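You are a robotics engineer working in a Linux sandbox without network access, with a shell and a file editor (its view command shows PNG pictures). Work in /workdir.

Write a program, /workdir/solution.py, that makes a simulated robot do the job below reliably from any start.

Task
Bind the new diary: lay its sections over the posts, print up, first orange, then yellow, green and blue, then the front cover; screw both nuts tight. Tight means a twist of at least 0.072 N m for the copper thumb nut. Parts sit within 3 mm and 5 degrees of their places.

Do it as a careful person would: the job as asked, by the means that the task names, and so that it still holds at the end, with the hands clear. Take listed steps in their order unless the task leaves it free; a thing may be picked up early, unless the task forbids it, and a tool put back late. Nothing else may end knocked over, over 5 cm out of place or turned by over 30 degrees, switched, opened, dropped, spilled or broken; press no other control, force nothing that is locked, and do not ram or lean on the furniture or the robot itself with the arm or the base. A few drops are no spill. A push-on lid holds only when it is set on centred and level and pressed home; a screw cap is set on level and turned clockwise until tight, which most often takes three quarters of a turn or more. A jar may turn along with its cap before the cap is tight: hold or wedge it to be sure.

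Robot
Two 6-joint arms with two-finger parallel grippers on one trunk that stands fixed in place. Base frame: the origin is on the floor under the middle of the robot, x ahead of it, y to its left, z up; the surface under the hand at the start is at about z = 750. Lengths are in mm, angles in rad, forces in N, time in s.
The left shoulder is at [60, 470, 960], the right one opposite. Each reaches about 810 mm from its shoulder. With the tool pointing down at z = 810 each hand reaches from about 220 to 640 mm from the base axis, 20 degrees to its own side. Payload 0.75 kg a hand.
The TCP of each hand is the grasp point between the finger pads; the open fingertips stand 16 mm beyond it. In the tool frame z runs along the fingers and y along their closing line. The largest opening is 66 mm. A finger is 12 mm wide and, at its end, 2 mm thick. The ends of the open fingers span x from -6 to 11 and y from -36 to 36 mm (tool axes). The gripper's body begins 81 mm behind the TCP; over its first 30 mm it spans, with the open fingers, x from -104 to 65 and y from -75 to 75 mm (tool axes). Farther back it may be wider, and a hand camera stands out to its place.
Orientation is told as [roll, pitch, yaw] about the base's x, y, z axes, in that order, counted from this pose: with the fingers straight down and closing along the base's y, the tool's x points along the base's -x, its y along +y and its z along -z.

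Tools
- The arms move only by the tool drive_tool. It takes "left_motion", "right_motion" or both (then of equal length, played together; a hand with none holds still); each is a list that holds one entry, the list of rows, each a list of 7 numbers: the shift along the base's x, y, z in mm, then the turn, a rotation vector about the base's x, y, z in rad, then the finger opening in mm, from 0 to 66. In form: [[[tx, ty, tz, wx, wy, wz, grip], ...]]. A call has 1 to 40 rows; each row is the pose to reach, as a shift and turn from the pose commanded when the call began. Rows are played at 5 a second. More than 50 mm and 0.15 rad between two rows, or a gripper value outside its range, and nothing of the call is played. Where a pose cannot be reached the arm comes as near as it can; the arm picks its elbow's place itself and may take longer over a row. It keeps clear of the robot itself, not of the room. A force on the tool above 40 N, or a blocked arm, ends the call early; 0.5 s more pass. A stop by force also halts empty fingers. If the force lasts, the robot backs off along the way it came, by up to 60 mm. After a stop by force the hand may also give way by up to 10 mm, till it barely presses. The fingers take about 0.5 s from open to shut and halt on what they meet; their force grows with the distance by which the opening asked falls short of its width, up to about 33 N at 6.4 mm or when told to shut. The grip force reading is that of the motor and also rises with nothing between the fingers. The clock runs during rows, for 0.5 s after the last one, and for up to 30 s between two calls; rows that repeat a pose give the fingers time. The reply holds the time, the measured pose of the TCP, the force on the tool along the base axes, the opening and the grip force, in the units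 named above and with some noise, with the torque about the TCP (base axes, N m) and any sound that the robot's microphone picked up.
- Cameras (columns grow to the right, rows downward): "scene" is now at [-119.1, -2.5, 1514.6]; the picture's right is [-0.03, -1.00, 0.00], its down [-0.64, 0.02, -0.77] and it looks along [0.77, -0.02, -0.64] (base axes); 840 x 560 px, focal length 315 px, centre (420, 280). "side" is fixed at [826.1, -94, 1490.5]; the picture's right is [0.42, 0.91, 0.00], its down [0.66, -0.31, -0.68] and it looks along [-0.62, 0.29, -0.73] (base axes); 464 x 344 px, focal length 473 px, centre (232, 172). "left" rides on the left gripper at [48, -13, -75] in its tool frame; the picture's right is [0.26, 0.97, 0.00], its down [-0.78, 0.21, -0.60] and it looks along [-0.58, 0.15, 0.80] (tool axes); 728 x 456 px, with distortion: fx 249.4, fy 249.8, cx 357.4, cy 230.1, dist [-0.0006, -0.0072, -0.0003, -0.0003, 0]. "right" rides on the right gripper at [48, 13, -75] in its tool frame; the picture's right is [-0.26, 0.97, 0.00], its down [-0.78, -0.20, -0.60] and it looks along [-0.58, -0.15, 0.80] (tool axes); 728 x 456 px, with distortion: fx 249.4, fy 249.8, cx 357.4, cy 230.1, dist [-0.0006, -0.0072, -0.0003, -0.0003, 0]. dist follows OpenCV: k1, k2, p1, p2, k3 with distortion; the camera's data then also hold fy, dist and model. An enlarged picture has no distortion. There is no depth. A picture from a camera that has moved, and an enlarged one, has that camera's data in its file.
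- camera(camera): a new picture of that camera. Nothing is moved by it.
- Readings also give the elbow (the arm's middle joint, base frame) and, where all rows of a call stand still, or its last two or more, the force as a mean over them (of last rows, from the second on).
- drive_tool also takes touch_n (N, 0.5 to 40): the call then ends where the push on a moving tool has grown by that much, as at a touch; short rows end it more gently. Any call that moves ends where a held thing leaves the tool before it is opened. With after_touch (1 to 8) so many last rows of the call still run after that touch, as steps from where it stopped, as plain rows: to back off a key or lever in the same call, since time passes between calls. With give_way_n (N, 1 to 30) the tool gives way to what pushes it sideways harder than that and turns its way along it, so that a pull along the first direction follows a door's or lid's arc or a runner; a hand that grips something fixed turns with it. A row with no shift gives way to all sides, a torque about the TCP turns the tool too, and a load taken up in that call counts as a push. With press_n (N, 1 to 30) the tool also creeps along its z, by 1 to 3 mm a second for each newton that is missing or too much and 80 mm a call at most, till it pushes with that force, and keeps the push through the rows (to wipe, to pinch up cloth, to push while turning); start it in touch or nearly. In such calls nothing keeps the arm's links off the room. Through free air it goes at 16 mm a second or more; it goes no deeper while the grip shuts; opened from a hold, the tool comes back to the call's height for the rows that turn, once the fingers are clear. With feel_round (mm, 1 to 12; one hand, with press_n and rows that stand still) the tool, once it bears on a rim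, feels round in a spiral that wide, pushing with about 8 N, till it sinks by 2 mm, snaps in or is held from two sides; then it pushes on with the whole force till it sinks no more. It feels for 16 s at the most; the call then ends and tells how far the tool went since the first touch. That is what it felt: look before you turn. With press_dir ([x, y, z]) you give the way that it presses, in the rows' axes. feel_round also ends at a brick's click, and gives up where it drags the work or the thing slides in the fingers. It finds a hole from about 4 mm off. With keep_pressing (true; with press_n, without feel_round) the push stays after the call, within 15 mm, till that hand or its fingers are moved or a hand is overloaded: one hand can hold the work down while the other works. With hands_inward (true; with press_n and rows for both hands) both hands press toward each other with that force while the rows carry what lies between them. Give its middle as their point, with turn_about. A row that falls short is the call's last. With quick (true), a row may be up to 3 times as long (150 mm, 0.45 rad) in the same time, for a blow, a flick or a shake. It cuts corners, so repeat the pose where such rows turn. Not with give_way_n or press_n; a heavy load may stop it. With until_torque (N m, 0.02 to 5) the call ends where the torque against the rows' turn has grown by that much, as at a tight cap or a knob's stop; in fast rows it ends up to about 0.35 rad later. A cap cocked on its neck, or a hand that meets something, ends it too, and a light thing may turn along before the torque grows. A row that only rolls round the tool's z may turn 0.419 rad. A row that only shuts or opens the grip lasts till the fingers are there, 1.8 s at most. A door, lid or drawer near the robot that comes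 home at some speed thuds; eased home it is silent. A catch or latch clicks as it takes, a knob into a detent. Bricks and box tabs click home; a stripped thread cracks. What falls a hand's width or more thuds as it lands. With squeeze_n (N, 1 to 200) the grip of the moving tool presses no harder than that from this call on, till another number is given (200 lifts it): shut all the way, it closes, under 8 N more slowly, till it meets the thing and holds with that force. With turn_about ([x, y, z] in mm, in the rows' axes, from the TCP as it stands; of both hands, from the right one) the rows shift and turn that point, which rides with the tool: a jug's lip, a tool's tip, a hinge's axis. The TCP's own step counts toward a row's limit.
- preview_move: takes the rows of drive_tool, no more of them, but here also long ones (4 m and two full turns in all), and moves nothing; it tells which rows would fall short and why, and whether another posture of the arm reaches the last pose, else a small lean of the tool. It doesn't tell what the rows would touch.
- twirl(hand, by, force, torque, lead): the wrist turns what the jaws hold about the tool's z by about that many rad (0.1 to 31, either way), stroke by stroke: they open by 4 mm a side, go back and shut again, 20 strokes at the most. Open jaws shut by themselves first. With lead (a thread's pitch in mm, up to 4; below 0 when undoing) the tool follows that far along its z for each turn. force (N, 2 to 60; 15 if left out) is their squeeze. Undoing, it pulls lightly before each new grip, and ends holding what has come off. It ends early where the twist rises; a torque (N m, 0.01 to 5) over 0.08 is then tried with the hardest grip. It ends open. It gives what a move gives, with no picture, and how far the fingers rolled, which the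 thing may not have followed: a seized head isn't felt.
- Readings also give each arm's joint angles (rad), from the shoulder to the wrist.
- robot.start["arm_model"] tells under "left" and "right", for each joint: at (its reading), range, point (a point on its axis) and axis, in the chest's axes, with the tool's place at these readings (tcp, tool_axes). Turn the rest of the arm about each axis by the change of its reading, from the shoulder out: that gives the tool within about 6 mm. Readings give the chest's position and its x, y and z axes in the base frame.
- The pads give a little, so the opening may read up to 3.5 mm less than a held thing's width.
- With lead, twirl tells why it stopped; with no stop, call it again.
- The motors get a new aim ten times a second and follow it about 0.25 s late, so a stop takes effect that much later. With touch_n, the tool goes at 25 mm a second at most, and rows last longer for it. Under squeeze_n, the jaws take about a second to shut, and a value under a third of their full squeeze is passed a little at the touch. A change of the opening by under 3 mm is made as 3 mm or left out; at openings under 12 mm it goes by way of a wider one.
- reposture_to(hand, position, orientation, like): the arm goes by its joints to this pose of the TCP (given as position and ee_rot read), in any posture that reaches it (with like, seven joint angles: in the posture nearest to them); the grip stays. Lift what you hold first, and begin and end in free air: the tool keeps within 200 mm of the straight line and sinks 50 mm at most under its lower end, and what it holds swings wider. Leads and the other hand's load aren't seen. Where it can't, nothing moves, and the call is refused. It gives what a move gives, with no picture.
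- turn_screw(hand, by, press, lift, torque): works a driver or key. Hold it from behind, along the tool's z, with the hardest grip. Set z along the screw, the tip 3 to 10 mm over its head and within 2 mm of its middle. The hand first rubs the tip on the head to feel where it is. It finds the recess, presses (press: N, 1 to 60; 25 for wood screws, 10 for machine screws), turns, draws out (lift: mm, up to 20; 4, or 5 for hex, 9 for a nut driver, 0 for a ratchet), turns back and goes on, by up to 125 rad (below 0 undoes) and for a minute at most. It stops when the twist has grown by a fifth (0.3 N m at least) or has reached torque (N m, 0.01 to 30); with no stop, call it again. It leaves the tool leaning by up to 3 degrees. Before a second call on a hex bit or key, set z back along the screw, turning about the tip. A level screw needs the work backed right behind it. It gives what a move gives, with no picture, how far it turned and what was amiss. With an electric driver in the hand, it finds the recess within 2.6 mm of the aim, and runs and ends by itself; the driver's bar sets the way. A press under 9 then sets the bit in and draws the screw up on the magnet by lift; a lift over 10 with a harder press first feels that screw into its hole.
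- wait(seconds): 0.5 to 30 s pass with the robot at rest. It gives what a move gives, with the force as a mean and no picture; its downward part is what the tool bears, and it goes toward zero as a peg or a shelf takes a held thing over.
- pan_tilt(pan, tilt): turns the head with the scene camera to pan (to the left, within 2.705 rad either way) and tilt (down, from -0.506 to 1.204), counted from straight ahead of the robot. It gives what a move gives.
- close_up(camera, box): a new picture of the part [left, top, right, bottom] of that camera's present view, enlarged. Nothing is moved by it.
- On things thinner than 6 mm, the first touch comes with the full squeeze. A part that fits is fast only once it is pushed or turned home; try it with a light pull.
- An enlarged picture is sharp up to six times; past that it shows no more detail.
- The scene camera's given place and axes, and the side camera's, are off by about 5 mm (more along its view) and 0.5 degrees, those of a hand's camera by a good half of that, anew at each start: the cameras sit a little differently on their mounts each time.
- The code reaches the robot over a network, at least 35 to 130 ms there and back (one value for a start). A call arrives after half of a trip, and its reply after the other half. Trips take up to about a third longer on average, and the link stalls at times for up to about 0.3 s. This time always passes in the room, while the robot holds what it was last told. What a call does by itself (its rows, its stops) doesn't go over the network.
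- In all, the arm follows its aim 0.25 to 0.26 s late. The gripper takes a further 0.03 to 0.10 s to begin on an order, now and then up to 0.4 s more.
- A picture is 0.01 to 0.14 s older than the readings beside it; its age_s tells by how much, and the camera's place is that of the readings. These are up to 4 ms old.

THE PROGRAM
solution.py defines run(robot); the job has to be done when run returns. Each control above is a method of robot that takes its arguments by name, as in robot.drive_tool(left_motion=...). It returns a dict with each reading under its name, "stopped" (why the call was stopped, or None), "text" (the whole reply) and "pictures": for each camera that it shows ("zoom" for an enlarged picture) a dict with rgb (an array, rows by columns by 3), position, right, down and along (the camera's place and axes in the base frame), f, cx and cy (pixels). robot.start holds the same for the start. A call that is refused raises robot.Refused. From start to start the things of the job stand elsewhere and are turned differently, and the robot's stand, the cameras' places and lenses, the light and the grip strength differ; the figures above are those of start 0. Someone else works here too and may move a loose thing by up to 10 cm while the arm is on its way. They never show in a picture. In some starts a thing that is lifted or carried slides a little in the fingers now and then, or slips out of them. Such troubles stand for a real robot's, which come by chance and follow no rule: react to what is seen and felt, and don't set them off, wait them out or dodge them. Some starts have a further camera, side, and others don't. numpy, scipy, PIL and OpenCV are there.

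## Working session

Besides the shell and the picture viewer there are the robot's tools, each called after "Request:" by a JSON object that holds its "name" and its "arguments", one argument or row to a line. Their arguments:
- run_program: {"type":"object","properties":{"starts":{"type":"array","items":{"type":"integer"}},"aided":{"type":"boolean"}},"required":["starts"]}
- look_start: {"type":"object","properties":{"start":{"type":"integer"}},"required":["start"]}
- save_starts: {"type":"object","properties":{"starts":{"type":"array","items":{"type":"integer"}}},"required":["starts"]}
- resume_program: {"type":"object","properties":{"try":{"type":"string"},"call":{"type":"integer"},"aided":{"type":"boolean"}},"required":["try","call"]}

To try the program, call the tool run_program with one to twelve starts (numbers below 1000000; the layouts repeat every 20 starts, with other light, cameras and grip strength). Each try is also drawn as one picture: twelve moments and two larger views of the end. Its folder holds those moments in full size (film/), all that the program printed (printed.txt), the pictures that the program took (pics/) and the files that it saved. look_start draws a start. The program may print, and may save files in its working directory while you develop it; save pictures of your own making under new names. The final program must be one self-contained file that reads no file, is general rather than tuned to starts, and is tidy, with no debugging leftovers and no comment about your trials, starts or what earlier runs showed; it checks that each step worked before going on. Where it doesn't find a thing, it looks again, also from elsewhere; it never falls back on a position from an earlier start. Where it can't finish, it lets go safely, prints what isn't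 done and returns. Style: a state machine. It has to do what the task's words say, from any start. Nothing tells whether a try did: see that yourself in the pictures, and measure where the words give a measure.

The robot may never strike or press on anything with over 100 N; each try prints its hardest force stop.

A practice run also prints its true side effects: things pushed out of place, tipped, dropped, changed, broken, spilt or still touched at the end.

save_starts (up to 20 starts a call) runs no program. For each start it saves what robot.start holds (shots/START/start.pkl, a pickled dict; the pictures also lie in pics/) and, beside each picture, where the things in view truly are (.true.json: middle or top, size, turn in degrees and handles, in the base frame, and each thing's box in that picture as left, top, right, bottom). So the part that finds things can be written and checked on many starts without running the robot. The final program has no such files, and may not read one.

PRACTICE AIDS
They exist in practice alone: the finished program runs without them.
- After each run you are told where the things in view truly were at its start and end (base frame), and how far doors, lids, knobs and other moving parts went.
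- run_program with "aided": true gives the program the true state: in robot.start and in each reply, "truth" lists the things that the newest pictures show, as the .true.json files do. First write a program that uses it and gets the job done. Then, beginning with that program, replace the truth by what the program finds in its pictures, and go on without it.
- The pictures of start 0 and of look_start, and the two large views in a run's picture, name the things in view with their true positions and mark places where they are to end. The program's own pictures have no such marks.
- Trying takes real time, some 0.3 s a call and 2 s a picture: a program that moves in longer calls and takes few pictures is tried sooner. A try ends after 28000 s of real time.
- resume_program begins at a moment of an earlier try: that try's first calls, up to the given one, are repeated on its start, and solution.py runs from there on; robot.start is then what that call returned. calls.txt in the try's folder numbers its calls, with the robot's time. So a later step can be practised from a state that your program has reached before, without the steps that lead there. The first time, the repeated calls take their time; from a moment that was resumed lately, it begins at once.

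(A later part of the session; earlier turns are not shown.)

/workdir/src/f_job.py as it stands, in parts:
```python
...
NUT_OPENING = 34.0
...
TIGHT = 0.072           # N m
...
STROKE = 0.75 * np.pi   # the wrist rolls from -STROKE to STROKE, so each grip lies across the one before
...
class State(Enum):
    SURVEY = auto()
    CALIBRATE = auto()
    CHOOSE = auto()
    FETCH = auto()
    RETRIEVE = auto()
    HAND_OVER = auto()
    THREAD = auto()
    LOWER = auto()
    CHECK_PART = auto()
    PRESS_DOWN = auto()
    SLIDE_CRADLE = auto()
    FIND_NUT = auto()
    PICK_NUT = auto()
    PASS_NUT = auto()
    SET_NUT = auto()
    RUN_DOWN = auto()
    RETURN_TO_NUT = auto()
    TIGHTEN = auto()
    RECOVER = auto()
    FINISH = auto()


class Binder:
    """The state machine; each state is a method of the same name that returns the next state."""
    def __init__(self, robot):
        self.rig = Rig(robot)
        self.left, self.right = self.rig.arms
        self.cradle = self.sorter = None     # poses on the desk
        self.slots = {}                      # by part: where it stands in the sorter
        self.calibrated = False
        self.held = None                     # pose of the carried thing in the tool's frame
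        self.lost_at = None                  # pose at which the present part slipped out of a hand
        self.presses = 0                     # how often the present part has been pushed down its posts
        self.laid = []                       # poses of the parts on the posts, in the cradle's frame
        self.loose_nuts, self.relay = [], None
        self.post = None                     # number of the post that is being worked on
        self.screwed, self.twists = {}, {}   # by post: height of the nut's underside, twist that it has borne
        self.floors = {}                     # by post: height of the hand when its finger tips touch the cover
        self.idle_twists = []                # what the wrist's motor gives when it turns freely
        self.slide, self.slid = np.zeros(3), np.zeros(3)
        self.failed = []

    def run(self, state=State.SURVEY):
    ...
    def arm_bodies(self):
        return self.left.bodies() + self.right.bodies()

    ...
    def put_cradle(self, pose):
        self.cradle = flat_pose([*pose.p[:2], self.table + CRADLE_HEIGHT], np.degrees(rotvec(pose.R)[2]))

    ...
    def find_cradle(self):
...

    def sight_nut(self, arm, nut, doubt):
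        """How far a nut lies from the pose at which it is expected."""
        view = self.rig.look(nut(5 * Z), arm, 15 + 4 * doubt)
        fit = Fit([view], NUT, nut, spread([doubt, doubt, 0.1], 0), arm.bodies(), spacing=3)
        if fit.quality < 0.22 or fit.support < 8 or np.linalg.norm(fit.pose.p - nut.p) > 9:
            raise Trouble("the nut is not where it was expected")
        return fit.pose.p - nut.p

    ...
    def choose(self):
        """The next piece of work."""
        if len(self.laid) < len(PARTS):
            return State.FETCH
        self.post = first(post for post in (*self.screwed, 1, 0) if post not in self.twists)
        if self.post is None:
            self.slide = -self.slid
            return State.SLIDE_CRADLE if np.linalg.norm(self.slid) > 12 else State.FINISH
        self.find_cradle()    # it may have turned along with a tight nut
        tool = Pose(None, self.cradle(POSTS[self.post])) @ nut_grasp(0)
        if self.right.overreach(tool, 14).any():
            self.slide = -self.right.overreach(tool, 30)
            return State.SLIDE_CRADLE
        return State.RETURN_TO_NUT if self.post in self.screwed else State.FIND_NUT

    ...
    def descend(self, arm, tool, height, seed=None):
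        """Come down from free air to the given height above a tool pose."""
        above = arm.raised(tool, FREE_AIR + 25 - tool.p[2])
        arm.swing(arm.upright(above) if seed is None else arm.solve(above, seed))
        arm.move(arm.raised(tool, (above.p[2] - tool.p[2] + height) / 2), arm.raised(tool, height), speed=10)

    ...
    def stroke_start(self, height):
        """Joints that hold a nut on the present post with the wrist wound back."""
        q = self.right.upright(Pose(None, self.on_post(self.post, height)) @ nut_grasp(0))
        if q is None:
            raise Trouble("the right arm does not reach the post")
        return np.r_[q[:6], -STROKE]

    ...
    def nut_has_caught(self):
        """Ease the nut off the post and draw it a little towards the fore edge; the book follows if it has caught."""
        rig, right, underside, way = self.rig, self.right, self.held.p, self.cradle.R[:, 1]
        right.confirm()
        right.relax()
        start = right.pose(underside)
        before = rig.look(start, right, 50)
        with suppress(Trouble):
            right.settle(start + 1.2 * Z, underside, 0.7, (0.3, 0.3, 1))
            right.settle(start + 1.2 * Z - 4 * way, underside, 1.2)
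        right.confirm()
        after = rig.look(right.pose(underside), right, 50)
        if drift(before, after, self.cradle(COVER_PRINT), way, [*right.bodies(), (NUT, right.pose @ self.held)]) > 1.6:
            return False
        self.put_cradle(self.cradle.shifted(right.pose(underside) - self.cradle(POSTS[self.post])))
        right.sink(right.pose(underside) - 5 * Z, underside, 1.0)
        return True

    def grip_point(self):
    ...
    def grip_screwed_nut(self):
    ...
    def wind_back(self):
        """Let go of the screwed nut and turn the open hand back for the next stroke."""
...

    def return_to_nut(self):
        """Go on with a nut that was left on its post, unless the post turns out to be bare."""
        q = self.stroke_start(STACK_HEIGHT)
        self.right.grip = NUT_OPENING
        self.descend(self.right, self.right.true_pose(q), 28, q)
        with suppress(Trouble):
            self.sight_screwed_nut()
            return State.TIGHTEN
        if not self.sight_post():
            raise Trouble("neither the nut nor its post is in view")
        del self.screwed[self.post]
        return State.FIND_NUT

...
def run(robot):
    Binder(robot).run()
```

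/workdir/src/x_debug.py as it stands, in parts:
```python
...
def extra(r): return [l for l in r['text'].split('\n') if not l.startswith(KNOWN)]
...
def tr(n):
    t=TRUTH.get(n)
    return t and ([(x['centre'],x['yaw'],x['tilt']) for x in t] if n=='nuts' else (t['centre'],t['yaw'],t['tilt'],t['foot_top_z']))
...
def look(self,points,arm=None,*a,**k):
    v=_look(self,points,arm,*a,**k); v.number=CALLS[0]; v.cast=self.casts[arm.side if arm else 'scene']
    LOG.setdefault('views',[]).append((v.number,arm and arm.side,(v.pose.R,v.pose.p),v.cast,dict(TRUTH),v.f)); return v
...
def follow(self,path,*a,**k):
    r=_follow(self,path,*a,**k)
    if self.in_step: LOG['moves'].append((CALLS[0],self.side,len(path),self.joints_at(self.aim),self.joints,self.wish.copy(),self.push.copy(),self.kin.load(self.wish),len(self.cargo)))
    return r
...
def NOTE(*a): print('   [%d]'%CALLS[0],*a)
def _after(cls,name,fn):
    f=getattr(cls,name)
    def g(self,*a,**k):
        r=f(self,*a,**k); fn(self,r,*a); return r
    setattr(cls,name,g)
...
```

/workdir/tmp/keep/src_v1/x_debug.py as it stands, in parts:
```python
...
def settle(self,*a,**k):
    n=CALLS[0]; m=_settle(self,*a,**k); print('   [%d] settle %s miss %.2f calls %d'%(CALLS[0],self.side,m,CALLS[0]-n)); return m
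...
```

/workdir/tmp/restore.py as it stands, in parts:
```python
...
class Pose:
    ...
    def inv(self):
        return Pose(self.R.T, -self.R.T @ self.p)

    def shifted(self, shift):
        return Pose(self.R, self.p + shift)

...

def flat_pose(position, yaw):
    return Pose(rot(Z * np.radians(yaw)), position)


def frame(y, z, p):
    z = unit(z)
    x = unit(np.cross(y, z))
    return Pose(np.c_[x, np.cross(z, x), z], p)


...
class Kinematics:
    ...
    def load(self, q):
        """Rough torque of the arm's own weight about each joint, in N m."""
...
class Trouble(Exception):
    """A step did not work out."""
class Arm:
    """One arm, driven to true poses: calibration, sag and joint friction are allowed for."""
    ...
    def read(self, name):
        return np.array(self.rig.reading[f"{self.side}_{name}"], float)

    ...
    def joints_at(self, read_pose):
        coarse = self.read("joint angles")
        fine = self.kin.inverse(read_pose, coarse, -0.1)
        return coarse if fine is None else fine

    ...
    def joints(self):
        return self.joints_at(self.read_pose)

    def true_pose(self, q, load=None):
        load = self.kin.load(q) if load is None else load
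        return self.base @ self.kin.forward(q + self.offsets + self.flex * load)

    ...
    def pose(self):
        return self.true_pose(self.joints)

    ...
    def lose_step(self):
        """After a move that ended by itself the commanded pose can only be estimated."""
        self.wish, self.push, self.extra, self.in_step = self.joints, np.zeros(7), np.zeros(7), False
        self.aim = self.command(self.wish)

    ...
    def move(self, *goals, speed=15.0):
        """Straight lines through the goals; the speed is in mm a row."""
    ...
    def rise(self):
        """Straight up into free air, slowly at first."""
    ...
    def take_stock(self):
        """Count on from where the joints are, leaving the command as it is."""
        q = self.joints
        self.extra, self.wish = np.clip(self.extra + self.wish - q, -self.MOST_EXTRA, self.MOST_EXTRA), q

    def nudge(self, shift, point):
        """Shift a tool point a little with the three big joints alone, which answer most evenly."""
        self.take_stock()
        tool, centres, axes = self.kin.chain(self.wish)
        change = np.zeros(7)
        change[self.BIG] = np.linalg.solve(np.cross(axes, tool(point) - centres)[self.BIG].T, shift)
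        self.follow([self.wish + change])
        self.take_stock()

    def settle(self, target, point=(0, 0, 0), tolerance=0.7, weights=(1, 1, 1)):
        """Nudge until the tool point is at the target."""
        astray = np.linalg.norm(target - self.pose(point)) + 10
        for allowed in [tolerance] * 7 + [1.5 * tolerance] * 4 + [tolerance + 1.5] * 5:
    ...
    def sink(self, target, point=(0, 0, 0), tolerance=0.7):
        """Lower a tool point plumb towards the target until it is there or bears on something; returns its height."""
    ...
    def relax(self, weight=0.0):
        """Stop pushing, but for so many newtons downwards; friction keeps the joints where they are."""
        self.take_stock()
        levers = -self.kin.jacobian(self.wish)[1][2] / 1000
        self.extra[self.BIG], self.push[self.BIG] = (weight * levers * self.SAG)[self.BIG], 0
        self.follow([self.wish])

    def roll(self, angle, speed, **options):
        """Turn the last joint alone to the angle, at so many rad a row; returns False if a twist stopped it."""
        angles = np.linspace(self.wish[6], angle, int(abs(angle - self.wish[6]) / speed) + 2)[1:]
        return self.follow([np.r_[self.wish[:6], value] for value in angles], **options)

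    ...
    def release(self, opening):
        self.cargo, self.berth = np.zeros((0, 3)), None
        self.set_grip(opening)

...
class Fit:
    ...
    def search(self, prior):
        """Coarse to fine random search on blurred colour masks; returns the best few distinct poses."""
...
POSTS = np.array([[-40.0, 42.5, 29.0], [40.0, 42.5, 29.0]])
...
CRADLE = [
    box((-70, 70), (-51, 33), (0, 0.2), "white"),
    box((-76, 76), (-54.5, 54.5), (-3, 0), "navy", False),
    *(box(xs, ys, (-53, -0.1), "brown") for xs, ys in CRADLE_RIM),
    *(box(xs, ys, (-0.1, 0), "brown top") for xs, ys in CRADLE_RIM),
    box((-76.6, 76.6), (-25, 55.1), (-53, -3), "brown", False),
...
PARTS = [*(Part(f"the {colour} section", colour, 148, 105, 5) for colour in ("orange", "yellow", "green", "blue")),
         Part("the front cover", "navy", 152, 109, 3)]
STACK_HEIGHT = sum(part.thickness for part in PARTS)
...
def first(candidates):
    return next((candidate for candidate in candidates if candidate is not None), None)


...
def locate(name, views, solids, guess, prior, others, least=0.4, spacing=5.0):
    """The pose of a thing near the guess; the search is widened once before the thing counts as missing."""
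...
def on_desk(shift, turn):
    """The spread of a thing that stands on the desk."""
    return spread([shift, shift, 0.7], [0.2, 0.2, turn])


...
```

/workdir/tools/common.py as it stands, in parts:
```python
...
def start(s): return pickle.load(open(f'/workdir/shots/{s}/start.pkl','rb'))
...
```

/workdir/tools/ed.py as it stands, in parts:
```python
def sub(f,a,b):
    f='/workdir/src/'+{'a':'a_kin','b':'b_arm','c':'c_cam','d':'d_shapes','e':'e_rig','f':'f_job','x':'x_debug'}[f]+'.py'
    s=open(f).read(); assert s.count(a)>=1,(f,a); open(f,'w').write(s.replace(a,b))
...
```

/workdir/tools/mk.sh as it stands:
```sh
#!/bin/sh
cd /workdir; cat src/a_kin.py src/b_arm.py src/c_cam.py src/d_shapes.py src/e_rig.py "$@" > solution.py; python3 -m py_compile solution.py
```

```bash
cd /workdir; cat tools/ed.py; PYTHONPATH=tools python3 - <<'E'
from ed import *
sub('b','''        self.follow([self.wish + change])
        self.take_stock()
''','''        self.follow([self.wish + change])
        self.take_stock()
        if np.any(np.abs(self.extra[4:6]) >= self.MOST_EXTRA[4:6]):
            self.lose_step()
            raise Trouble(f"the {self.side} wrist gives way")
''')
sub('f','''    TIGHTEN = auto()
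''','''    TIGHTEN = auto()
    RESEAT_BOOK = auto()
''')
sub('f','''        self.slide, self.slid = np.zeros(3), np.zeros(3)
''','''        self.slide, self.slid = np.zeros(3), np.zeros(3)
        self.reseats = 0                     # how often the book has been drawn back into the cradle
''')
sub('f','''    def sight_nut(self, arm, nut, doubt):
''','''    def sight_book(self):
        """The pose that the cradle would have if the book, wherever its front cover is seen, lay in it."""
        cover, place = PARTS[-1], self.cradle @ self.laid[-1]
        view, around = self.rig.look(place(cover.corners), None, 30), [(CRADLE, self.cradle), *self.arm_bodies()]
        with suppress(Trouble):
            place = locate(cover.name, [view], cover.solids, place, on_desk(3, 2), around, 0.5)
        return place @ self.laid[-1].inv()

    def sight_nut(self, arm, nut, doubt):
''')
sub('f','''        self.find_cradle()    # it may have turned along with a tight nut
''','''        self.find_cradle()    # it may have turned along with a tight nut
        if self.screwed and self.reseats < 2 and np.abs(self.sight_book()(POSTS) - self.cradle(POSTS)).max() > 4.5:
            return State.RESEAT_BOOK
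''')
sub('f','''        self.put_cradle(self.cradle.shifted(right.pose(underside) - self.cradle(POSTS[self.post])))
        right.sink(right.pose(underside) - 5 * Z, underside, 1.0)
        return True
''','''        if right.sink(right.pose(underside) - 5 * Z, underside, 1.0) > start[2] + 1.3:    # it rides on the cradle's rim
            right.relax()
            with suppress(Trouble):
                right.settle(start + 0.5 * way, underside, 0.8, (1, 1, 0.3))
            right.sink(right.pose(underside) - 5 * Z, underside, 1.0)
        self.put_cradle(self.cradle.shifted(right.pose(underside) - self.cradle(POSTS[self.post])))
        return True
''')
sub('f','''    def return_to_nut(self):
        """Go on with a nut that was left on its post, unless the post turns out to be bare."""
        q = self.stroke_start(STACK_HEIGHT)
        self.right.grip = NUT_OPENING
        self.descend(self.right, self.right.true_pose(q), 28, q)
        with suppress(Trouble):
''','''    def hover_over_post(self):
        q = self.stroke_start(STACK_HEIGHT)
        self.right.grip = NUT_OPENING
        self.descend(self.right, self.right.true_pose(q), 28, q)

    def reseat_book(self):
        """Take a book that has come out of the cradle by a screwed nut, and draw it back in."""
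        right, home = self.right, self.cradle
        print("RESEAT_BOOK: the book has come out of the cradle")
        self.reseats += 1
        self.post, self.twists = first(self.screwed), {}
        self.put_cradle(self.sight_book())
        back = home @ self.cradle.inv()
        self.hover_over_post()
        self.grip_screwed_nut()
        right.relax()
        tool = back @ right.pose
        right.move(tool, speed=1.5)
        right.settle(tool.p, tolerance=1.0, weights=(1, 1, 0.3))
        right.relax()
        right.release(NUT_OPENING)
        right.rise()
        return State.CHOOSE

    def return_to_nut(self):
        """Go on with a nut that was left on its post, unless the post turns out to be bare."""
        self.hover_over_post()
        with suppress(Trouble):
''')
E
cat >> src/x_debug.py <<'E'
_after(Binder,'sight_book',lambda j,r,*a:NOTE('book',(j.cradle.inv()(r(POSTS))-POSTS).ravel().round(1),tr('front') or ''))
E
python3 - <<'E'
# rest height minus start height in logged catch tests
import pickle,glob,os,re,numpy as np
out=[]
for f in sorted(glob.glob('/workdir/runs/0[5-8]*/printed.txt')):
    L=open(f).read().split('\n')
    for i,l in enumerate(L):
        if 'caught True' in l:
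            ls=[x for x in L[max(0,i-40):i] if re.search(r'(settle|sink) right',x)][-2:]
            try:
                v=[np.array(re.search(r'right \[(.*?)\]',x).group(1).split(),float) for x in ls]
                out.append(round(1.2+v[0][2]-5+v[1][2],1))
            except Exception as e: pass
print(len(out),sorted(out))
E
python3 tools/snap.py 087_start1034 483; cat > tmp/exp_b.py <<'E'
MOST_SETBACKS=4
def experiment(job):
    for a in job.rig.arms: a.lose_step()
    job.right.grip=34; job.right.berth=None; job.screwed[1]-=0.5
    job.failed=[State.RUN_DOWN]
    job.run(State.RECOVER)
E
tools/mk.sh src/f_job.py src/x_debug.py tmp/snap.py tmp/exp_b.py; awk 'length>120' src/[a-f]_*.py
```

```text
def sub(f,a,b):
    f='/workdir/src/'+{'a':'a_kin','b':'b_arm','c':'c_cam','d':'d_shapes','e':'e_rig','f':'f_job','x':'x_debug'}[f]+'.py'
    s=open(f).read(); assert s.count(a)>=1,(f,a); open(f,'w').write(s.replace(a,b))
def between(f,a,b,new):
    f='/workdir/src/'+{'a':'a_kin','b':'b_arm','c':'c_cam','d':'d_shapes','e':'e_rig','f':'f_job','x':'x_debug'}[f]+'.py'
    s=open(f).read(); i=s.index(a); j=s.index(b,i); open(f,'w').write(s[:i]+new+s[j:])
60 [np.float64(-0.8), np.float64(-0.6), np.float64(-0.5), np.float64(-0.5), np.float64(-0.5), np.float64(-0.4), np.float64(-0.4), np.float64(-0.4), np.float64(-0.4), np.float64(-0.3), np.float64(-0.3), np.float64(-0.3), np.float64(-0.3), np.float64(-0.3), np.float64(-0.3), np.float64(-0.3), np.float64(-0.3), np.float64(-0.2), np.float64(-0.2), np.float64(-0.2), np.float64(-0.2), np.float64(-0.2), np.float64(-0.2), np.float64(-0.2), np.float64(-0.2), np.float64(-0.2), np.float64(-0.2), np.float64(-0.1), np.float64(-0.1), np.float64(-0.1), np.float64(-0.1), np.float64(-0.1), np.float64(-0.1), np.float64(-0.1), np.float64(0.0),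 np.float64(0.0), np.float64(0.0), np.float64(-0.0), np.float64(-0.0), np.float64(0.0), np.float64(-0.0), np.float64(-0.0), np.float64(-0.0), np.float64(-0.0), np.float64(-0.0), np.float64(-0.0), np.float64(0.1), np.float64(0.1), np.float64(0.1), np.float64(0.1), np.float64(0.1), np.float64(0.2), np.float64(0.2), np.float64(0.2), np.float64(0.2), np.float64(0.2), np.float64(0.2), np.float64(0.3), np.float64(0.3), np.float64(1.5)]
/workdir/runs/087_start1034 483 run_down
```

```bash
cd /workdir; cat >> tmp/exp_b.py <<'E'
Binder.find_nut=lambda self: State.FINISH
E
tools/mk.sh src/f_job.py src/x_debug.py tmp/snap.py tmp/exp_b.py
```

```text
(no output)
```

Request:
{"name": "resume_program", "arguments": {
  "try": "079_start1034",
  "call": 470,
  "aided": true
}}

```text
start 1034: the program ran to its end; ended at 1281 s after 171 calls; force stops 0; side effects: none; picture: runs/088_start1034/film.png
truly, at the start (base frame, mm): orange diary section middle [376.0, 166.0, 810.0], turned -95.0 degrees; yellow diary section middle [387.0, 280.0, 810.0], turned -95.0 degrees; green diary section middle [372.0, 129.0, 810.0], turned -95.0 degrees; blue diary section middle [383.0, 242.0, 810.0], turned -95.0 degrees; front cover middle [379.0, 204.0, 812.0], turned 85.0 degrees; copper thumb nut middle [253.0, 156.0, 755.0], turned -149.0 degrees; copper thumb nut middle [311.0, 56.0, 755.0], turned -111.0 degrees; back cover middle [355.0, -47.0, 816.0], turned -90.0 degrees; binding cradle middle [355.0, -46.0, 776.0], turned -90.0 degrees; january card middle [524.0, -105.0, 750.0], turned -98.0 degrees; swatch card middle [532.0, 25.0, 750.0], turned -79.0 degrees; letter sorter middle [379.0, 204.0, 770.0], turned -95.0 degrees; rubber stamp middle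 [560.0, 140.0, 781.0], turned -59.0 degrees; ink pad lid middle [534.0, 250.0, 765.0], turned to -0.0 degrees (shut 0.0, open 175.0); ink pad middle [535.0, 250.0, 756.0], turned -90.0 degrees; red travel brush middle [327.0, 498.0, 811.0], turned -90.0 degrees
truly, at the end (base frame, mm): orange diary section middle [371.0, -49.0, 807.0], turned -59.0 degrees; yellow diary section middle [371.0, -49.0, 812.0], turned -59.0 degrees; green diary section middle [372.0, -48.0, 817.0], turned -59.0 degrees; blue diary section middle [371.0, -48.0, 822.0], turned -59.0 degrees; front cover middle [374.0, -50.0, 826.0], turned -58.0 degrees; copper thumb nut middle [253.0, 156.0, 755.0], turned -149.0 degrees; copper thumb nut middle [385.0, 6.0, 838.0], turned -33.0 degrees; red travel brush middle [327.0, 498.0, 811.0], turned -90.0 degrees; blue travel brush middle [383.0, 498.0, 811.0], turned -90.0 degrees; brush holder middle [355.0, 498.0, 753.0], turned -90.0 degrees; mixing dish middle [335.0, 603.0, 748.0], turned -90.0 degrees; water pot lid middle [470.0, 488.0, 745.0], turned -90.0 degrees; steel water pot middle [470.0, 563.0, 757.0], turned -90.0 degrees; letter sorter middle [379.0, 205.0, 770.0], turned -96.0 degrees; pencil middle [505.0, -320.0, 754.0], turned -87.0 degrees; water pot lid middle [545.0, 488.0, 745.0], turned -90.0 degrees
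truly, parts that move: ink pad lid turns from 0 (shut) to 175 (open) degrees: -0 at the start, -0 to -0 on the way, -0 at the end; paint tin lid turns from 0 (shut) to 115 (open) degrees: -0 at the start, -0 to -0 on the way, -0 at the end
```

```bash
cd /workdir; grep -v '^ *$' runs/088_start1034/printed.txt | cut -c1-250 | grep -v "fit.*find_cradle" | head -90
```

```text
== [483] recover t=940
   [486] cradle [356.3 -42.8 803.5] 0.7 
== [486] choose t=943
   [487] cradle [356.3 -42.8 803.5] 0.7 
   fit10 sight_book [488] q0.57 n153 d [ 0.6 -3.6  0.6] [-0.1 -0.   2.5]
   fit11 sight_book [488] q0.84 n222 d [13.7 -1.9  5.9] [ 0.1 -0.6  2.5]
   [488] book [11.8 -3.9  5.5 11.7 -0.4  6.4] ([373.0, -49.0, 826.0], -87.0, 1, [823.0, 829.0])
== [488] reseat_book t=943
RESEAT_BOOK: the book has come out of the cradle
   fit12 sight_book [489] q0.57 n153 d [ 0.6 -3.6  0.6] [-0.1 -0.   2.5]
   fit13 sight_book [489] q0.86 n227 d [14.2 -2.1  5.2] [ 0.2 -0.7  2.5]
   [489] book [12.3 -4.   4.8 12.2 -0.5  5.8] ([373.0, -49.0, 826.0], -87.0, 1, [823.0, 829.0])
   fit14 sight_nut [494] q0.51 n23 d [-1.5  0.4  0. ] [-0. -0. -0.]
   [494] nut at [406.8   0.3 830.8] [([253.0, 156.0, 755.0], -149.0, 0), ([409.0, -4.0, 838.0], -93.0, 1)]
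   [497] settle right [-0.26  0.59 -0.09] calls 2 Fz -0.8
   [498] grasp right 18.6 30.0
   [508] settle right [-0.71 -0.73  0.32] calls 7 Fz -3.2
== [512] choose t=991
   [515] cradle [356.  -43.  803.5] 0.6 ([365.0, -54.0, 818.0], -78.0, 1, [800.0, 836.0])
   fit20 sight_book [516] q0.28 n74 d [ 9.  -1.9  0.4] [-0. -0.  7.]
   fit21 sight_book [516] q0.96 n263 d [ 9.2 -5.8  4.1] [ 0.4 -1.  11.9]
   [516] book [  1.  -14.9   3.6  -0.7   1.6   5. ] ([366.0, -53.0, 826.0], -78.0, 1, [823.0, 829.0])
== [516] reseat_book t=1001
RESEAT_BOOK: the book has come out of the cradle
   fit22 sight_book [517] q0.27 n73 d [ 9.  -2.4  0.4] [-0.  -0.   7.1]
   fit23 sight_book [517] q0.96 n263 d [ 9.2 -5.8  4.1] [ 0.4 -1.  11.9]
   [517] book [  1.  -14.9   3.6  -0.7   1.6   5. ] ([366.0, -53.0, 826.0], -78.0, 1, [823.0, 829.0])
   fit24 sight_nut [521] q0.52 n23 d [-2.5 -1.7  0. ] [ 0. -0. -0.]
   [521] nut at [392.7   0.1 830.8] [([253.0, 156.0, 755.0], -149.0, 0), ([395.0, -4.0, 838.0], -96.0, 1)]
   [530] settle right [-0.11  1.01  0.41] calls 8 Fz -0.5
   [531] grasp right 18.6 30.0
   [535] settle right [ 0.63 -0.06 -0.39] calls 1 Fz 2.7
== [539] choose t=1049
   [542] cradle [356.  -43.  803.5] 0.7 ([365.0, -53.0, 818.0], -79.0, 1, [800.0, 836.0])
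== [542] return_to_nut t=1059
   fit30 sight_nut [546] q0.53 n23 d [-2.7  0.5  0. ] [-0. -0. -0.]
   [546] nut at [392.7   0.5 830.8] [([253.0, 156.0, 755.0], -149.0, 0), ([395.0, -3.0, 838.0], -106.0, 1)]
== [546] tighten t=1074
   [550] twist_after 0.25 0.102 q6 -2.11 gap 33.5
   fit31 sight_nut [551] q0.54 n26 d [-0.   0.8  0. ] [-0. -0.  0.]
   [551] nut at [392.7   1.3 830.8] [([253.0, 156.0, 755.0], -149.0, 0), ([395.0, -3.0, 838.0], -106.0, 1)]
   [559] settle right [ 0.41 -0.28  0.03] calls 7 Fz -1.4
   [560] grasp right 18.6 29.8
   [565] twist_after 0.16 0.098 q6 -1.94 gap 18.6
   [569] twist_after 0.08 0.128 q6 -1.87 gap 18.6
   [573] twist_after 0.08 0.117 q6 -1.79 gap 18.6
   [577] twist_after 0.08 0.128 q6 -1.71 gap 18.6
   [581] twist_after 0.08 0.117 q6 -1.62 gap 18.6
   [585] twist_after 0.08 0.105 q6 -1.54 gap 18.6
   [589] twist_after 0.08 0.115 q6 -1.47 gap 18.6
   [595] sink right [0.71 0.73 8.38] calls 5 Fz 13.9
   [597] settle right [ 0.1  -0.27 -0.5 ] calls 1 Fz -1.8
   fit32 sight_nut [600] q0.55 n26 d [0.5 2.3 0. ] [-0. -0. -0.]
   [600] nut at [393.2   3.6 830.8] [([253.0, 156.0, 755.0], -149.0, 0), ([397.0, -1.0, 838.0], -142.0, 1)]
   [602] settle right [ 0.21  0.76 -0.44] calls 2 Fz 0.0
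   [603] grasp right 18.9 30.1
== [604] run_down t=1144
   [605] stroke True q6 2.35 0.13 gap 18.9 [395.3  -0.3 847.6]
   [610] settle right [ 0.52  0.66 -0.94] calls 4 Fz -0.1
   fit33 sight_nut [613] q0.10 n4 d [-1.9 -3.9  0. ] [ 0. -0. -0.]
RUN_DOWN: the nut is not where it was expected
== [613] recover t=1168
   [620] cradle [356.  -43.1 803.5] 0.6 ([373.0, -51.0, 818.0], -59.0, 2, [800.0, 837.0])
== [620] choose t=1184
   [621] cradle [356.  -43.  803.5] 0.6 ([373.0, -51.0, 818.0], -59.0, 2, [800.0, 837.0])
== [621] return_to_nut t=1184
   fit44 sight_nut [625] q0.13 n5 d [-3.3 -0.3  0. ] [ 0. -0. -0.]
   fit45 sight_post [626] q0.00 n0 d [0. 0. 0.] [0. 0. 0.]
   fit46 sight_post [626] q0.30 n5 d [-7.1  8.1  0. ] [0. 0. 0.]
RETURN_TO_NUT: neither the nut nor its post is in view
== [626] recover t=1202
   [632] cradle [356.  -43.  803.5] 0.6 ([373.0, -51.0, 818.0], -59.0, 2, [800.0, 837.0])
== [632] choose t=1217
   [633] cradle [356.  -43.  803.5] 0.6 ([373.0, -51.0, 818.0], -59.0, 2, [800.0, 837.0])
== [633] return_to_nut t=1217
   fit57 sight_nut [637] q0.10 n4 d [-3.1 -0.3  0. ] [-0. -0. -0.]
   fit58 sight_post [638] q0.00 n0 d [0. 0. 0.] [0. 0. 0.]
   fit59 sight_post [638] q0.40 n7 d [-16.6   3.5   0. ] [ 0.  0. -0.]
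RETURN_TO_NUT: neither the nut nor its post is in view
== [638] recover t=1234
   [644] cradle [356.  -43.  803.5] 0.6 ([373.0, -51.0, 818.0], -59.0, 2, [800.0, 837.0])
== [644] choose t=1250
   [645] cradle [356.  -43.  803.5] 0.6 ([373.0, -51.0, 818.0], -59.0, 2, [800.0, 837.0])
== [645] return_to_nut t=1250
   fit70 sight_nut [649] q0.07 n3 d [-2.9 -0.2  0. ] [ 0. -0.  0.]
   fit71 sight_post [650] q0.00 n0 d [0. 0. 0.] [0. 0. 0.]
   fit72 sight_post [650] q0.30 n5 d [-7.   8.4  0. ] [ 0.  0. -0.]
RETURN_TO_NUT: neither the nut nor its post is in view
== [650] finish t=1267
Not done: the near nut is not on its post; the far nut is not tight.
```

View /workdir/runs/088_start1034/film.png

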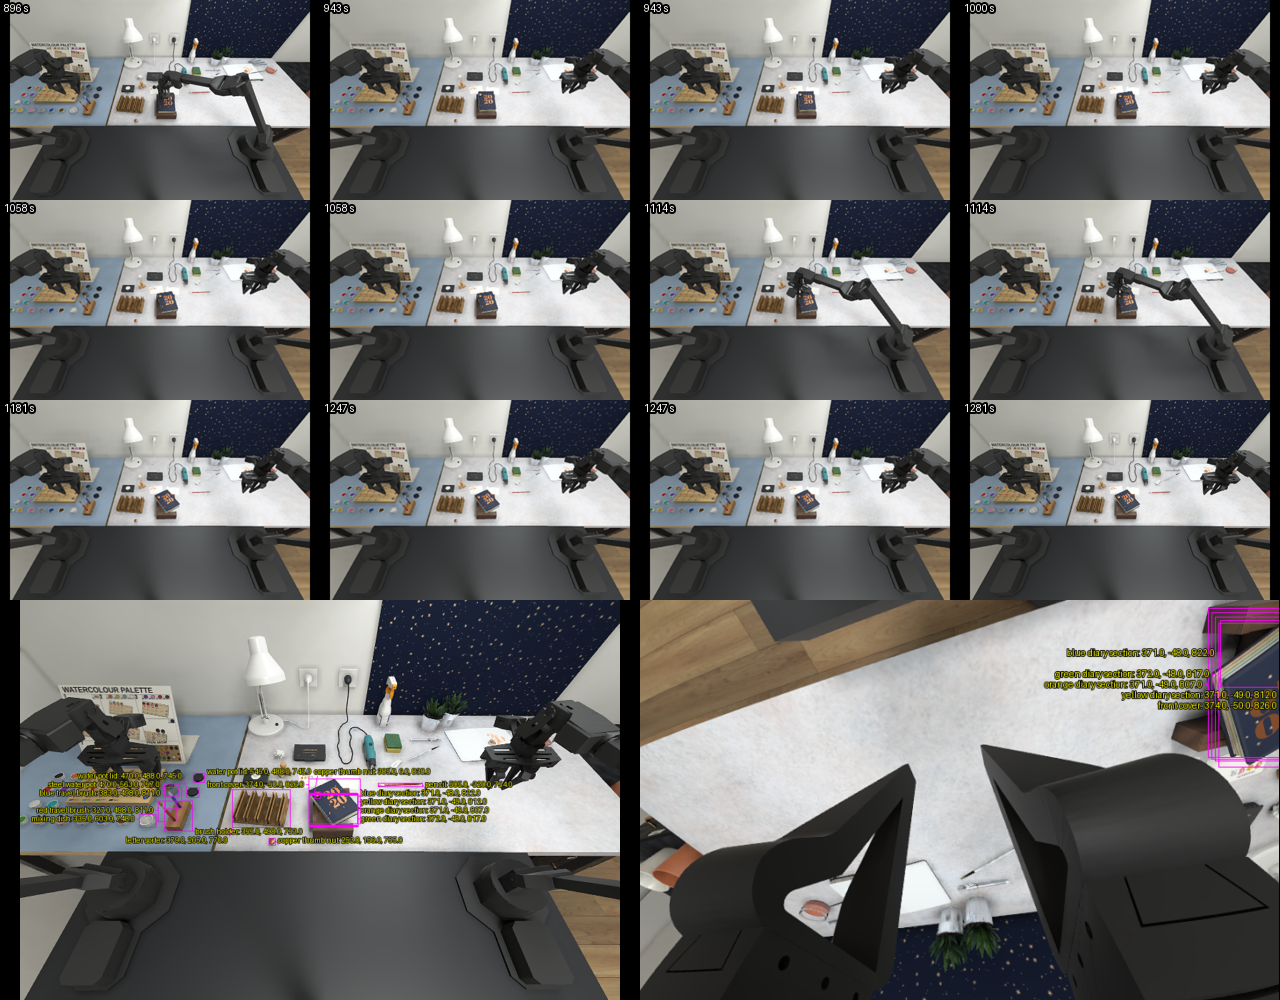

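```bash
cd /workdir; cp tmp/keep/src_v15/f_job.py src/f_job.py; cp tmp/keep/src_v15/x_debug.py src/x_debug.py; PYTHONPATH=tools python3 - <<'E'
from ed import *
sub('f','''        self.put_cradle(self.cradle.shifted(right.pose(underside) - self.cradle(POSTS[self.post])))
        right.sink(right.pose(underside) - 5 * Z, underside, 1.0)
        return True
''','''        if right.sink(right.pose(underside) - 5 * Z, underside, 1.0) > start[2] + 1.2:    # the book is on the rim
            right.relax()
            with suppress(Trouble):
                right.settle(start + way, underside, 0.8, (1, 1, 0.3))
            right.sink(right.pose(underside) - 5 * Z, underside, 1.0)
        self.put_cradle(self.cradle.shifted(right.pose(underside) - self.cradle(POSTS[self.post])))
        return True
''')
E
python3 - <<'E'
import json
for n in (391,406,424):
    d=json.load(open(f'/workdir/runs/079_start1034/pics/{n}_zoom.json')); print(n,{k:d[k] for k in ('position','down','along')})
d=json.load(open('/workdir/runs/079_start1034/pics/406_zoom.json'))
open('/workdir/tmp/exp_b.py','w').write('''
MOST_SETBACKS=2
PIC=%r
_nudge=Arm.nudge
def nudge(self,shift,point):
    try: _nudge(self,shift,point)
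    finally: print('      [%%d] nudge'%%CALLS[0],np.round(shift,1),'p',self.pose(point).round(1),'q',self.joints[[0,1,3,4,5]].round(3).tolist(),'extra',(1e3*self.extra[[0,1,3,4,5]]).round().tolist(),'F',self.read('wrist_force'))
Arm.nudge=nudge
def truth(job):
    job.rig.look(job.cradle.p,None,100); NOTE(tr('back'),tr('front'),tr('binding'),tr('nuts'))
def experiment(job):
    for a in job.rig.arms: a.lose_step()
    print(job.rig.reading['text'][-600:])
    self,right=job,job.right
    underside,way=self.held.p,self.cradle.R[:,1]
    start=right.true_pose(right.joints_at(frame(PIC['down'],PIC['along'],PIC['position'])@right.given_mount.inv()))(underside)
    NOTE('start',start,'now',right.pose(underside)); truth(job)
    h=right.sink(right.pose(underside) - 5 * Z, underside, 1.0); NOTE('rest',h-start[2]); truth(job)
    right.relax()
    with suppress(Trouble):
        right.settle(start + way, underside, 0.8, (1, 1, 0.3))
    truth(job)
    h=right.sink(right.pose(underside) - 5 * Z, underside, 1.0); NOTE('rest',h-start[2]); truth(job)
    self.put_cradle(self.cradle.shifted(right.pose(underside) - self.cradle(POSTS[self.post])))
    right.roll(STROKE, 0.14, until_torque=TIGHT); truth(job)
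    job.wind_back(); truth(job)
    job.grip_screwed_nut(); truth(job)
'''%{k:d[k] for k in ('position','down','along')})
E
tools/mk.sh src/f_job.py src/x_debug.py tmp/snap.py tmp/exp_b.py
```

```text
Traceback (most recent call last):
  File "<stdin>", line 3, in <module>
FileNotFoundError: [Errno 2] No such file or directory: '/workdir/runs/079_start1034/pics/391_zoom.json'
```

Request:
{"name": "resume_program", "arguments": {
  "try": "079_start1034",
  "call": 424,
  "aided": true
}}

```text
start 1034: the program ran to its end; ended at 1229 s after 196 calls; force stops 0; side effects: none; picture: runs/089_start1034/film.png
truly, at the start (base frame, mm): orange diary section middle [376.0, 166.0, 810.0], turned -95.0 degrees; yellow diary section middle [387.0, 280.0, 810.0], turned -95.0 degrees; green diary section middle [372.0, 129.0, 810.0], turned -95.0 degrees; blue diary section middle [383.0, 242.0, 810.0], turned -95.0 degrees; front cover middle [379.0, 204.0, 812.0], turned 85.0 degrees; copper thumb nut middle [253.0, 156.0, 755.0], turned -149.0 degrees; copper thumb nut middle [311.0, 56.0, 755.0], turned -111.0 degrees; back cover middle [355.0, -47.0, 816.0], turned -90.0 degrees; binding cradle middle [355.0, -46.0, 776.0], turned -90.0 degrees; january card middle [524.0, -105.0, 750.0], turned -98.0 degrees; swatch card middle [532.0, 25.0, 750.0], turned -79.0 degrees; letter sorter middle [379.0, 204.0, 770.0], turned -95.0 degrees; rubber stamp middle [560.0, 140.0, 781.0], turned -59.0 degrees; ink pad lid middle [534.0, 250.0, 765.0], turned to -0.0 degrees (shut 0.0, open 175.0); ink pad middle [535.0, 250.0, 756.0], turned -90.0 degrees; red travel brush middle [327.0, 498.0, 811.0], turned -90.0 degrees
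truly, at the end (base frame, mm): orange diary section middle [352.0, -49.0, 805.0], turned -91.0 degrees; yellow diary section middle [352.0, -48.0, 810.0], turned -90.0 degrees; green diary section middle [352.0, -49.0, 815.0], turned -91.0 degrees; blue diary section middle [352.0, -48.0, 820.0], turned -91.0 degrees; front cover middle [354.0, -51.0, 824.0], turned -90.0 degrees; copper thumb nut middle [253.0, 156.0, 755.0], turned -149.0 degrees; copper thumb nut middle [394.0, -9.0, 831.0], turned 153.0 degrees; red travel brush middle [327.0, 498.0, 811.0], turned -90.0 degrees; blue travel brush middle [383.0, 498.0, 811.0], turned -90.0 degrees; brush holder middle [355.0, 498.0, 753.0], turned -90.0 degrees; mixing dish middle [335.0, 603.0, 748.0], turned -90.0 degrees; water pot lid middle [470.0, 488.0, 745.0], turned -90.0 degrees; steel water pot middle [470.0, 563.0, 757.0], turned -90.0 degrees; letter sorter middle [379.0, 205.0, 770.0], turned -96.0 degrees; pencil middle [505.0, -320.0, 754.0], turned -87.0 degrees; water pot lid middle [545.0, 488.0, 745.0], turned -90.0 degrees
truly, parts that move: ink pad lid turns from 0 (shut) to 175 (open) degrees: -0 at the start, -0 to -0 on the way, -0 at the end; paint tin lid turns from 0 (shut) to 115 (open) degrees: -0 at the start, -0 to -0 on the way, -0 at the end
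```

```bash
cd /workdir; grep -v '^ *$' runs/089_start1034/printed.txt | cut -c1-200 | grep -v "fit.*find_cradle" | head -14; ls runs/079_start1034/pics | grep json | sed -n '84,100p' | tr '\n' ' '; python3 - <<'E'
import json
d=json.load(open('/workdir/runs/079_start1034/pics/406_zoom.json'))
open('/workdir/tmp/exp_b.py','w').write('''
MOST_SETBACKS=2
PIC=%r
_nudge=Arm.nudge
def nudge(self,shift,point):
    try: _nudge(self,shift,point)
    finally: print('      [%%d] nudge'%%CALLS[0],np.round(shift,1),'p',self.pose(point).round(1),'q',self.joints[[0,1,3,4,5]].round(3).tolist(),'extra',(1e3*self.extra[[0,1,3,4,5]]).round().tolist(),'F',self.read('wrist_force'))
Arm.nudge=nudge
def truth(job):
    job.rig.look(job.cradle.p,None,100); NOTE(tr('back'),tr('front'),tr('binding'),tr('nuts'))
def experiment(job):
    for a in job.rig.arms: a.lose_step()
    self,right=job,job.right
    underside,way=self.held.p,self.cradle.R[:,1]
    start=right.true_pose(right.joints_at(frame(PIC['down'],PIC['along'],PIC['position'])@right.given_mount.inv()))(underside)
    NOTE('start',start,'now',right.pose(underside)); truth(job)
    h=right.sink(right.pose(underside) - 5 * Z, underside, 1.0); NOTE('rest',h-start[2]); truth(job)
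    right.relax()
    with suppress(Trouble):
        right.settle(start + way, underside, 0.8, (1, 1, 0.3))
    truth(job)
    h=right.sink(right.pose(underside) - 5 * Z, underside, 1.0); NOTE('rest',h-start[2]); truth(job)
    self.put_cradle(self.cradle.shifted(right.pose(underside) - self.cradle(POSTS[self.post])))
    right.roll(STROKE, 0.14, until_torque=TIGHT); truth(job)
    job.wind_back(); truth(job)
    job.grip_screwed_nut(); truth(job)
'''%{k:d[k] for k in ('position','down','along')})
E
tools/mk.sh src/f_job.py src/x_debug.py tmp/snap.py tmp/exp_b.py && grep -c "PIC=" solution.py
```

```text
== [483] recover t=859
   [490] cradle [355.2 -43.5 803.5] 0.6 ([355.0, -48.0, 818.0], -91.0, 1, [800.0, 836.0])
== [490] choose t=874
   [491] cradle [355.2 -43.4 803.5] 0.6 ([355.0, -48.0, 818.0], -91.0, 1, [800.0, 836.0])
== [491] return_to_nut t=874
   fit10 sight_nut [495] q0.51 n22 d [-1.7 -1.9  0. ] [ 0. -0.  0.]
   [495] nut at [393.1  -2.4 830.8] [([253.0, 156.0, 755.0], -149.0, 0), ([396.0, -6.0, 838.0], 126.0, 1)]
== [495] tighten t=892
   [499] twist_after 0.25 0.095 q6 -2.10 gap 34.1
   fit11 sight_nut [500] q0.58 n26 d [0.1 1.  0. ] [-0. -0. -0.]
   [500] nut at [393.2  -1.3 830.8] [([253.0, 156.0, 755.0], -149.0, 0), ([396.0, -6.0, 838.0], 126.0, 1)]
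   [509] settle right [-1.05 -0.44 -0.78] calls 8 Fz 2.2
   [510] grasp right 18.6 30.2
   [515] twist_after 0.16 0.103 q6 -1.95 gap 18.6
336_zoom.json 343_zoom.json 347_zoom.json 363_zoom.json 366_zoom.json 367_zoom.json 380_zoom.json 381_zoom.json 392_zoom.json 393_zoom.json 406_zoom.json 407_zoom.json 411_zoom.json 412_zoom.json 415_zoom.json 433_zoom.json 438_zoom.json 1
```

```bash
cd /workdir; grep -n "close_up\|camera" runs/079_start1034/calls.txt | awk -F'[: ]' '{printf "%s ",$2}' | fold -w 200; echo; ls runs/079_start1034/pics | grep json | sed 's/_.*//' | sort -n | tr '\n' ' ' | fold -w 200; echo; cat runs/079_start1034/pics/406_zoom.json | head -c 700
```

```text
6 7 8 9 10 12 14 16 18 20 22 24 26 29 31 33 35 37 39 41 43 45 46 49 58 61 69 71 72 75 76 91 92 99 100 103 104 107 116 119 127 129 130 132 133 145 146 153 154 157 158 161 174 177 189 191 192 195 196 21
0 211 218 219 222 223 226 236 239 258 260 261 267 268 277 278 285 286 289 290 293 300 303 319 321 322 335 336 346 347 360 361 364 365 368 386 390 391 406 424 465 473 474 478 479 485 486 490 491 497 49
8 502 503 509 510 514 515 521 522 526 527 533 534 538 539 545 546 550 551 557 558 562 563 569 570 574 575 579 581 584 622 626 643 647 648 671 675 697 701 720 746 750 
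000 000 000 000 008 009 010 011 012 015 018 020 023 026 029 031 034 039 042 045 047 050 053 055 058 061 062 066 077 080 090 092 093 097 098 115 116 124 125 129 130 134 144 148 157 159 160 162 163 176 
177 185 186 190 191 194 209 212 225 227 228 231 232 247 248 256 257 261 262 265 276 279 299 301 302 308 309 319 320 327 328 332 333 336 343 347 363 366 367 380 381 392 393 406 407 411 412 415 433 438 
439 454 473 515 524 525 529 530 536 537 542 543 549 550 554 555 561 562 567 568 574 575 579 580 586 587 592 593 599 600 604 605 611 612 617 618 624 625 629 630 634 636 640 678 683 700 704 705 729 733 
756 760 779 806 810 
{"position": [-130.5, 0.0, 1495.7], "right": [0.0011, -1.0, 0.0], "down": [-0.7961, -0.0009, -0.6052], "along": [0.6052, 0.0007, -0.7961], "f": 2076.5, "cx": 312.0, "cy": 163.0, "age_s": 0.03}
```

```bash
cd /workdir; python3 - <<'E'
import json,re
d=json.load(open('/workdir/runs/079_start1034/pics/454_zoom.json')); print(d['position'])
s=open('/workdir/tmp/exp_b.py').read()
s=re.sub(r'PIC=.*','PIC=%r'%{k:d[k] for k in ('position','down','along')},s,count=1)
open('/workdir/tmp/exp_b.py','w').write(s)
E
tools/mk.sh src/f_job.py src/x_debug.py tmp/snap.py tmp/exp_b.py && grep "^PIC=" solution.py
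```

```text
[437.1, -30.6, 923.3]
PIC={'position': [437.1, -30.6, 923.3], 'down': [-0.6102, 0.516, 0.6011], 'along': [-0.4567, 0.3909, -0.7991]}
```

Request:
{"name": "resume_program", "arguments": {
  "try": "079_start1034",
  "call": 424,
  "aided": true
}}

```text
start 1034: the program ran to its end; ended at 890 s after 22 calls; force stops 0; side effects: bind front is still touched; picture: runs/090_start1034/film.png
truly, at the start (base frame, mm): orange diary section middle [376.0, 166.0, 810.0], turned -95.0 degrees; yellow diary section middle [387.0, 280.0, 810.0], turned -95.0 degrees; green diary section middle [372.0, 129.0, 810.0], turned -95.0 degrees; blue diary section middle [383.0, 242.0, 810.0], turned -95.0 degrees; front cover middle [379.0, 204.0, 812.0], turned 85.0 degrees; copper thumb nut middle [253.0, 156.0, 755.0], turned -149.0 degrees; copper thumb nut middle [311.0, 56.0, 755.0], turned -111.0 degrees; back cover middle [355.0, -47.0, 816.0], turned -90.0 degrees; binding cradle middle [355.0, -46.0, 776.0], turned -90.0 degrees; january card middle [524.0, -105.0, 750.0], turned -98.0 degrees; swatch card middle [532.0, 25.0, 750.0], turned -79.0 degrees; letter sorter middle [379.0, 204.0, 770.0], turned -95.0 degrees; rubber stamp middle [560.0, 140.0, 781.0], turned -59.0 degrees; ink pad lid middle [534.0, 250.0, 765.0], turned to -0.0 degrees (shut 0.0, open 175.0); ink pad middle [535.0, 250.0, 756.0], turned -90.0 degrees; red travel brush middle [327.0, 498.0, 811.0], turned -90.0 degrees
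truly, at the end (base frame, mm): orange diary section middle [355.0, -44.0, 805.0], turned -89.0 degrees; yellow diary section middle [355.0, -43.0, 810.0], turned -89.0 degrees; green diary section middle [355.0, -44.0, 815.0], turned -89.0 degrees; blue diary section middle [355.0, -43.0, 820.0], turned -89.0 degrees; front cover middle [355.0, -45.0, 825.0], turned -89.0 degrees; copper thumb nut middle [253.0, 156.0, 755.0], turned -149.0 degrees; copper thumb nut middle [395.0, -2.0, 835.0], turned -108.0 degrees; back cover middle [356.0, -45.0, 816.0], turned -89.0 degrees; binding cradle middle [356.0, -44.0, 776.0], turned -89.0 degrees; swatch card middle [532.0, 25.0, 750.0], turned -79.0 degrees; january card middle [524.0, -105.0, 750.0], turned -98.0 degrees; letter sorter middle [379.0, 205.0, 770.0], turned -96.0 degrees; rubber stamp middle [560.0, 140.0, 781.0], turned -59.0 degrees; red travel brush middle [327.0, 498.0, 811.0], turned -90.0 degrees; blue travel brush middle [383.0, 498.0, 811.0], turned -90.0 degrees; ink pad lid middle [534.0, 250.0, 765.0], turned to -0.0 degrees (shut 0.0, open 175.0)
truly, parts that move: ink pad lid turns from 0 (shut) to 175 (open) degrees: -0 at the start, -0 to -0 on the way, -0 at the end; paint tin lid turns from 0 (shut) to 115 (open) degrees: -0 at the start, -0 to -0 on the way, -0 at the end
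```

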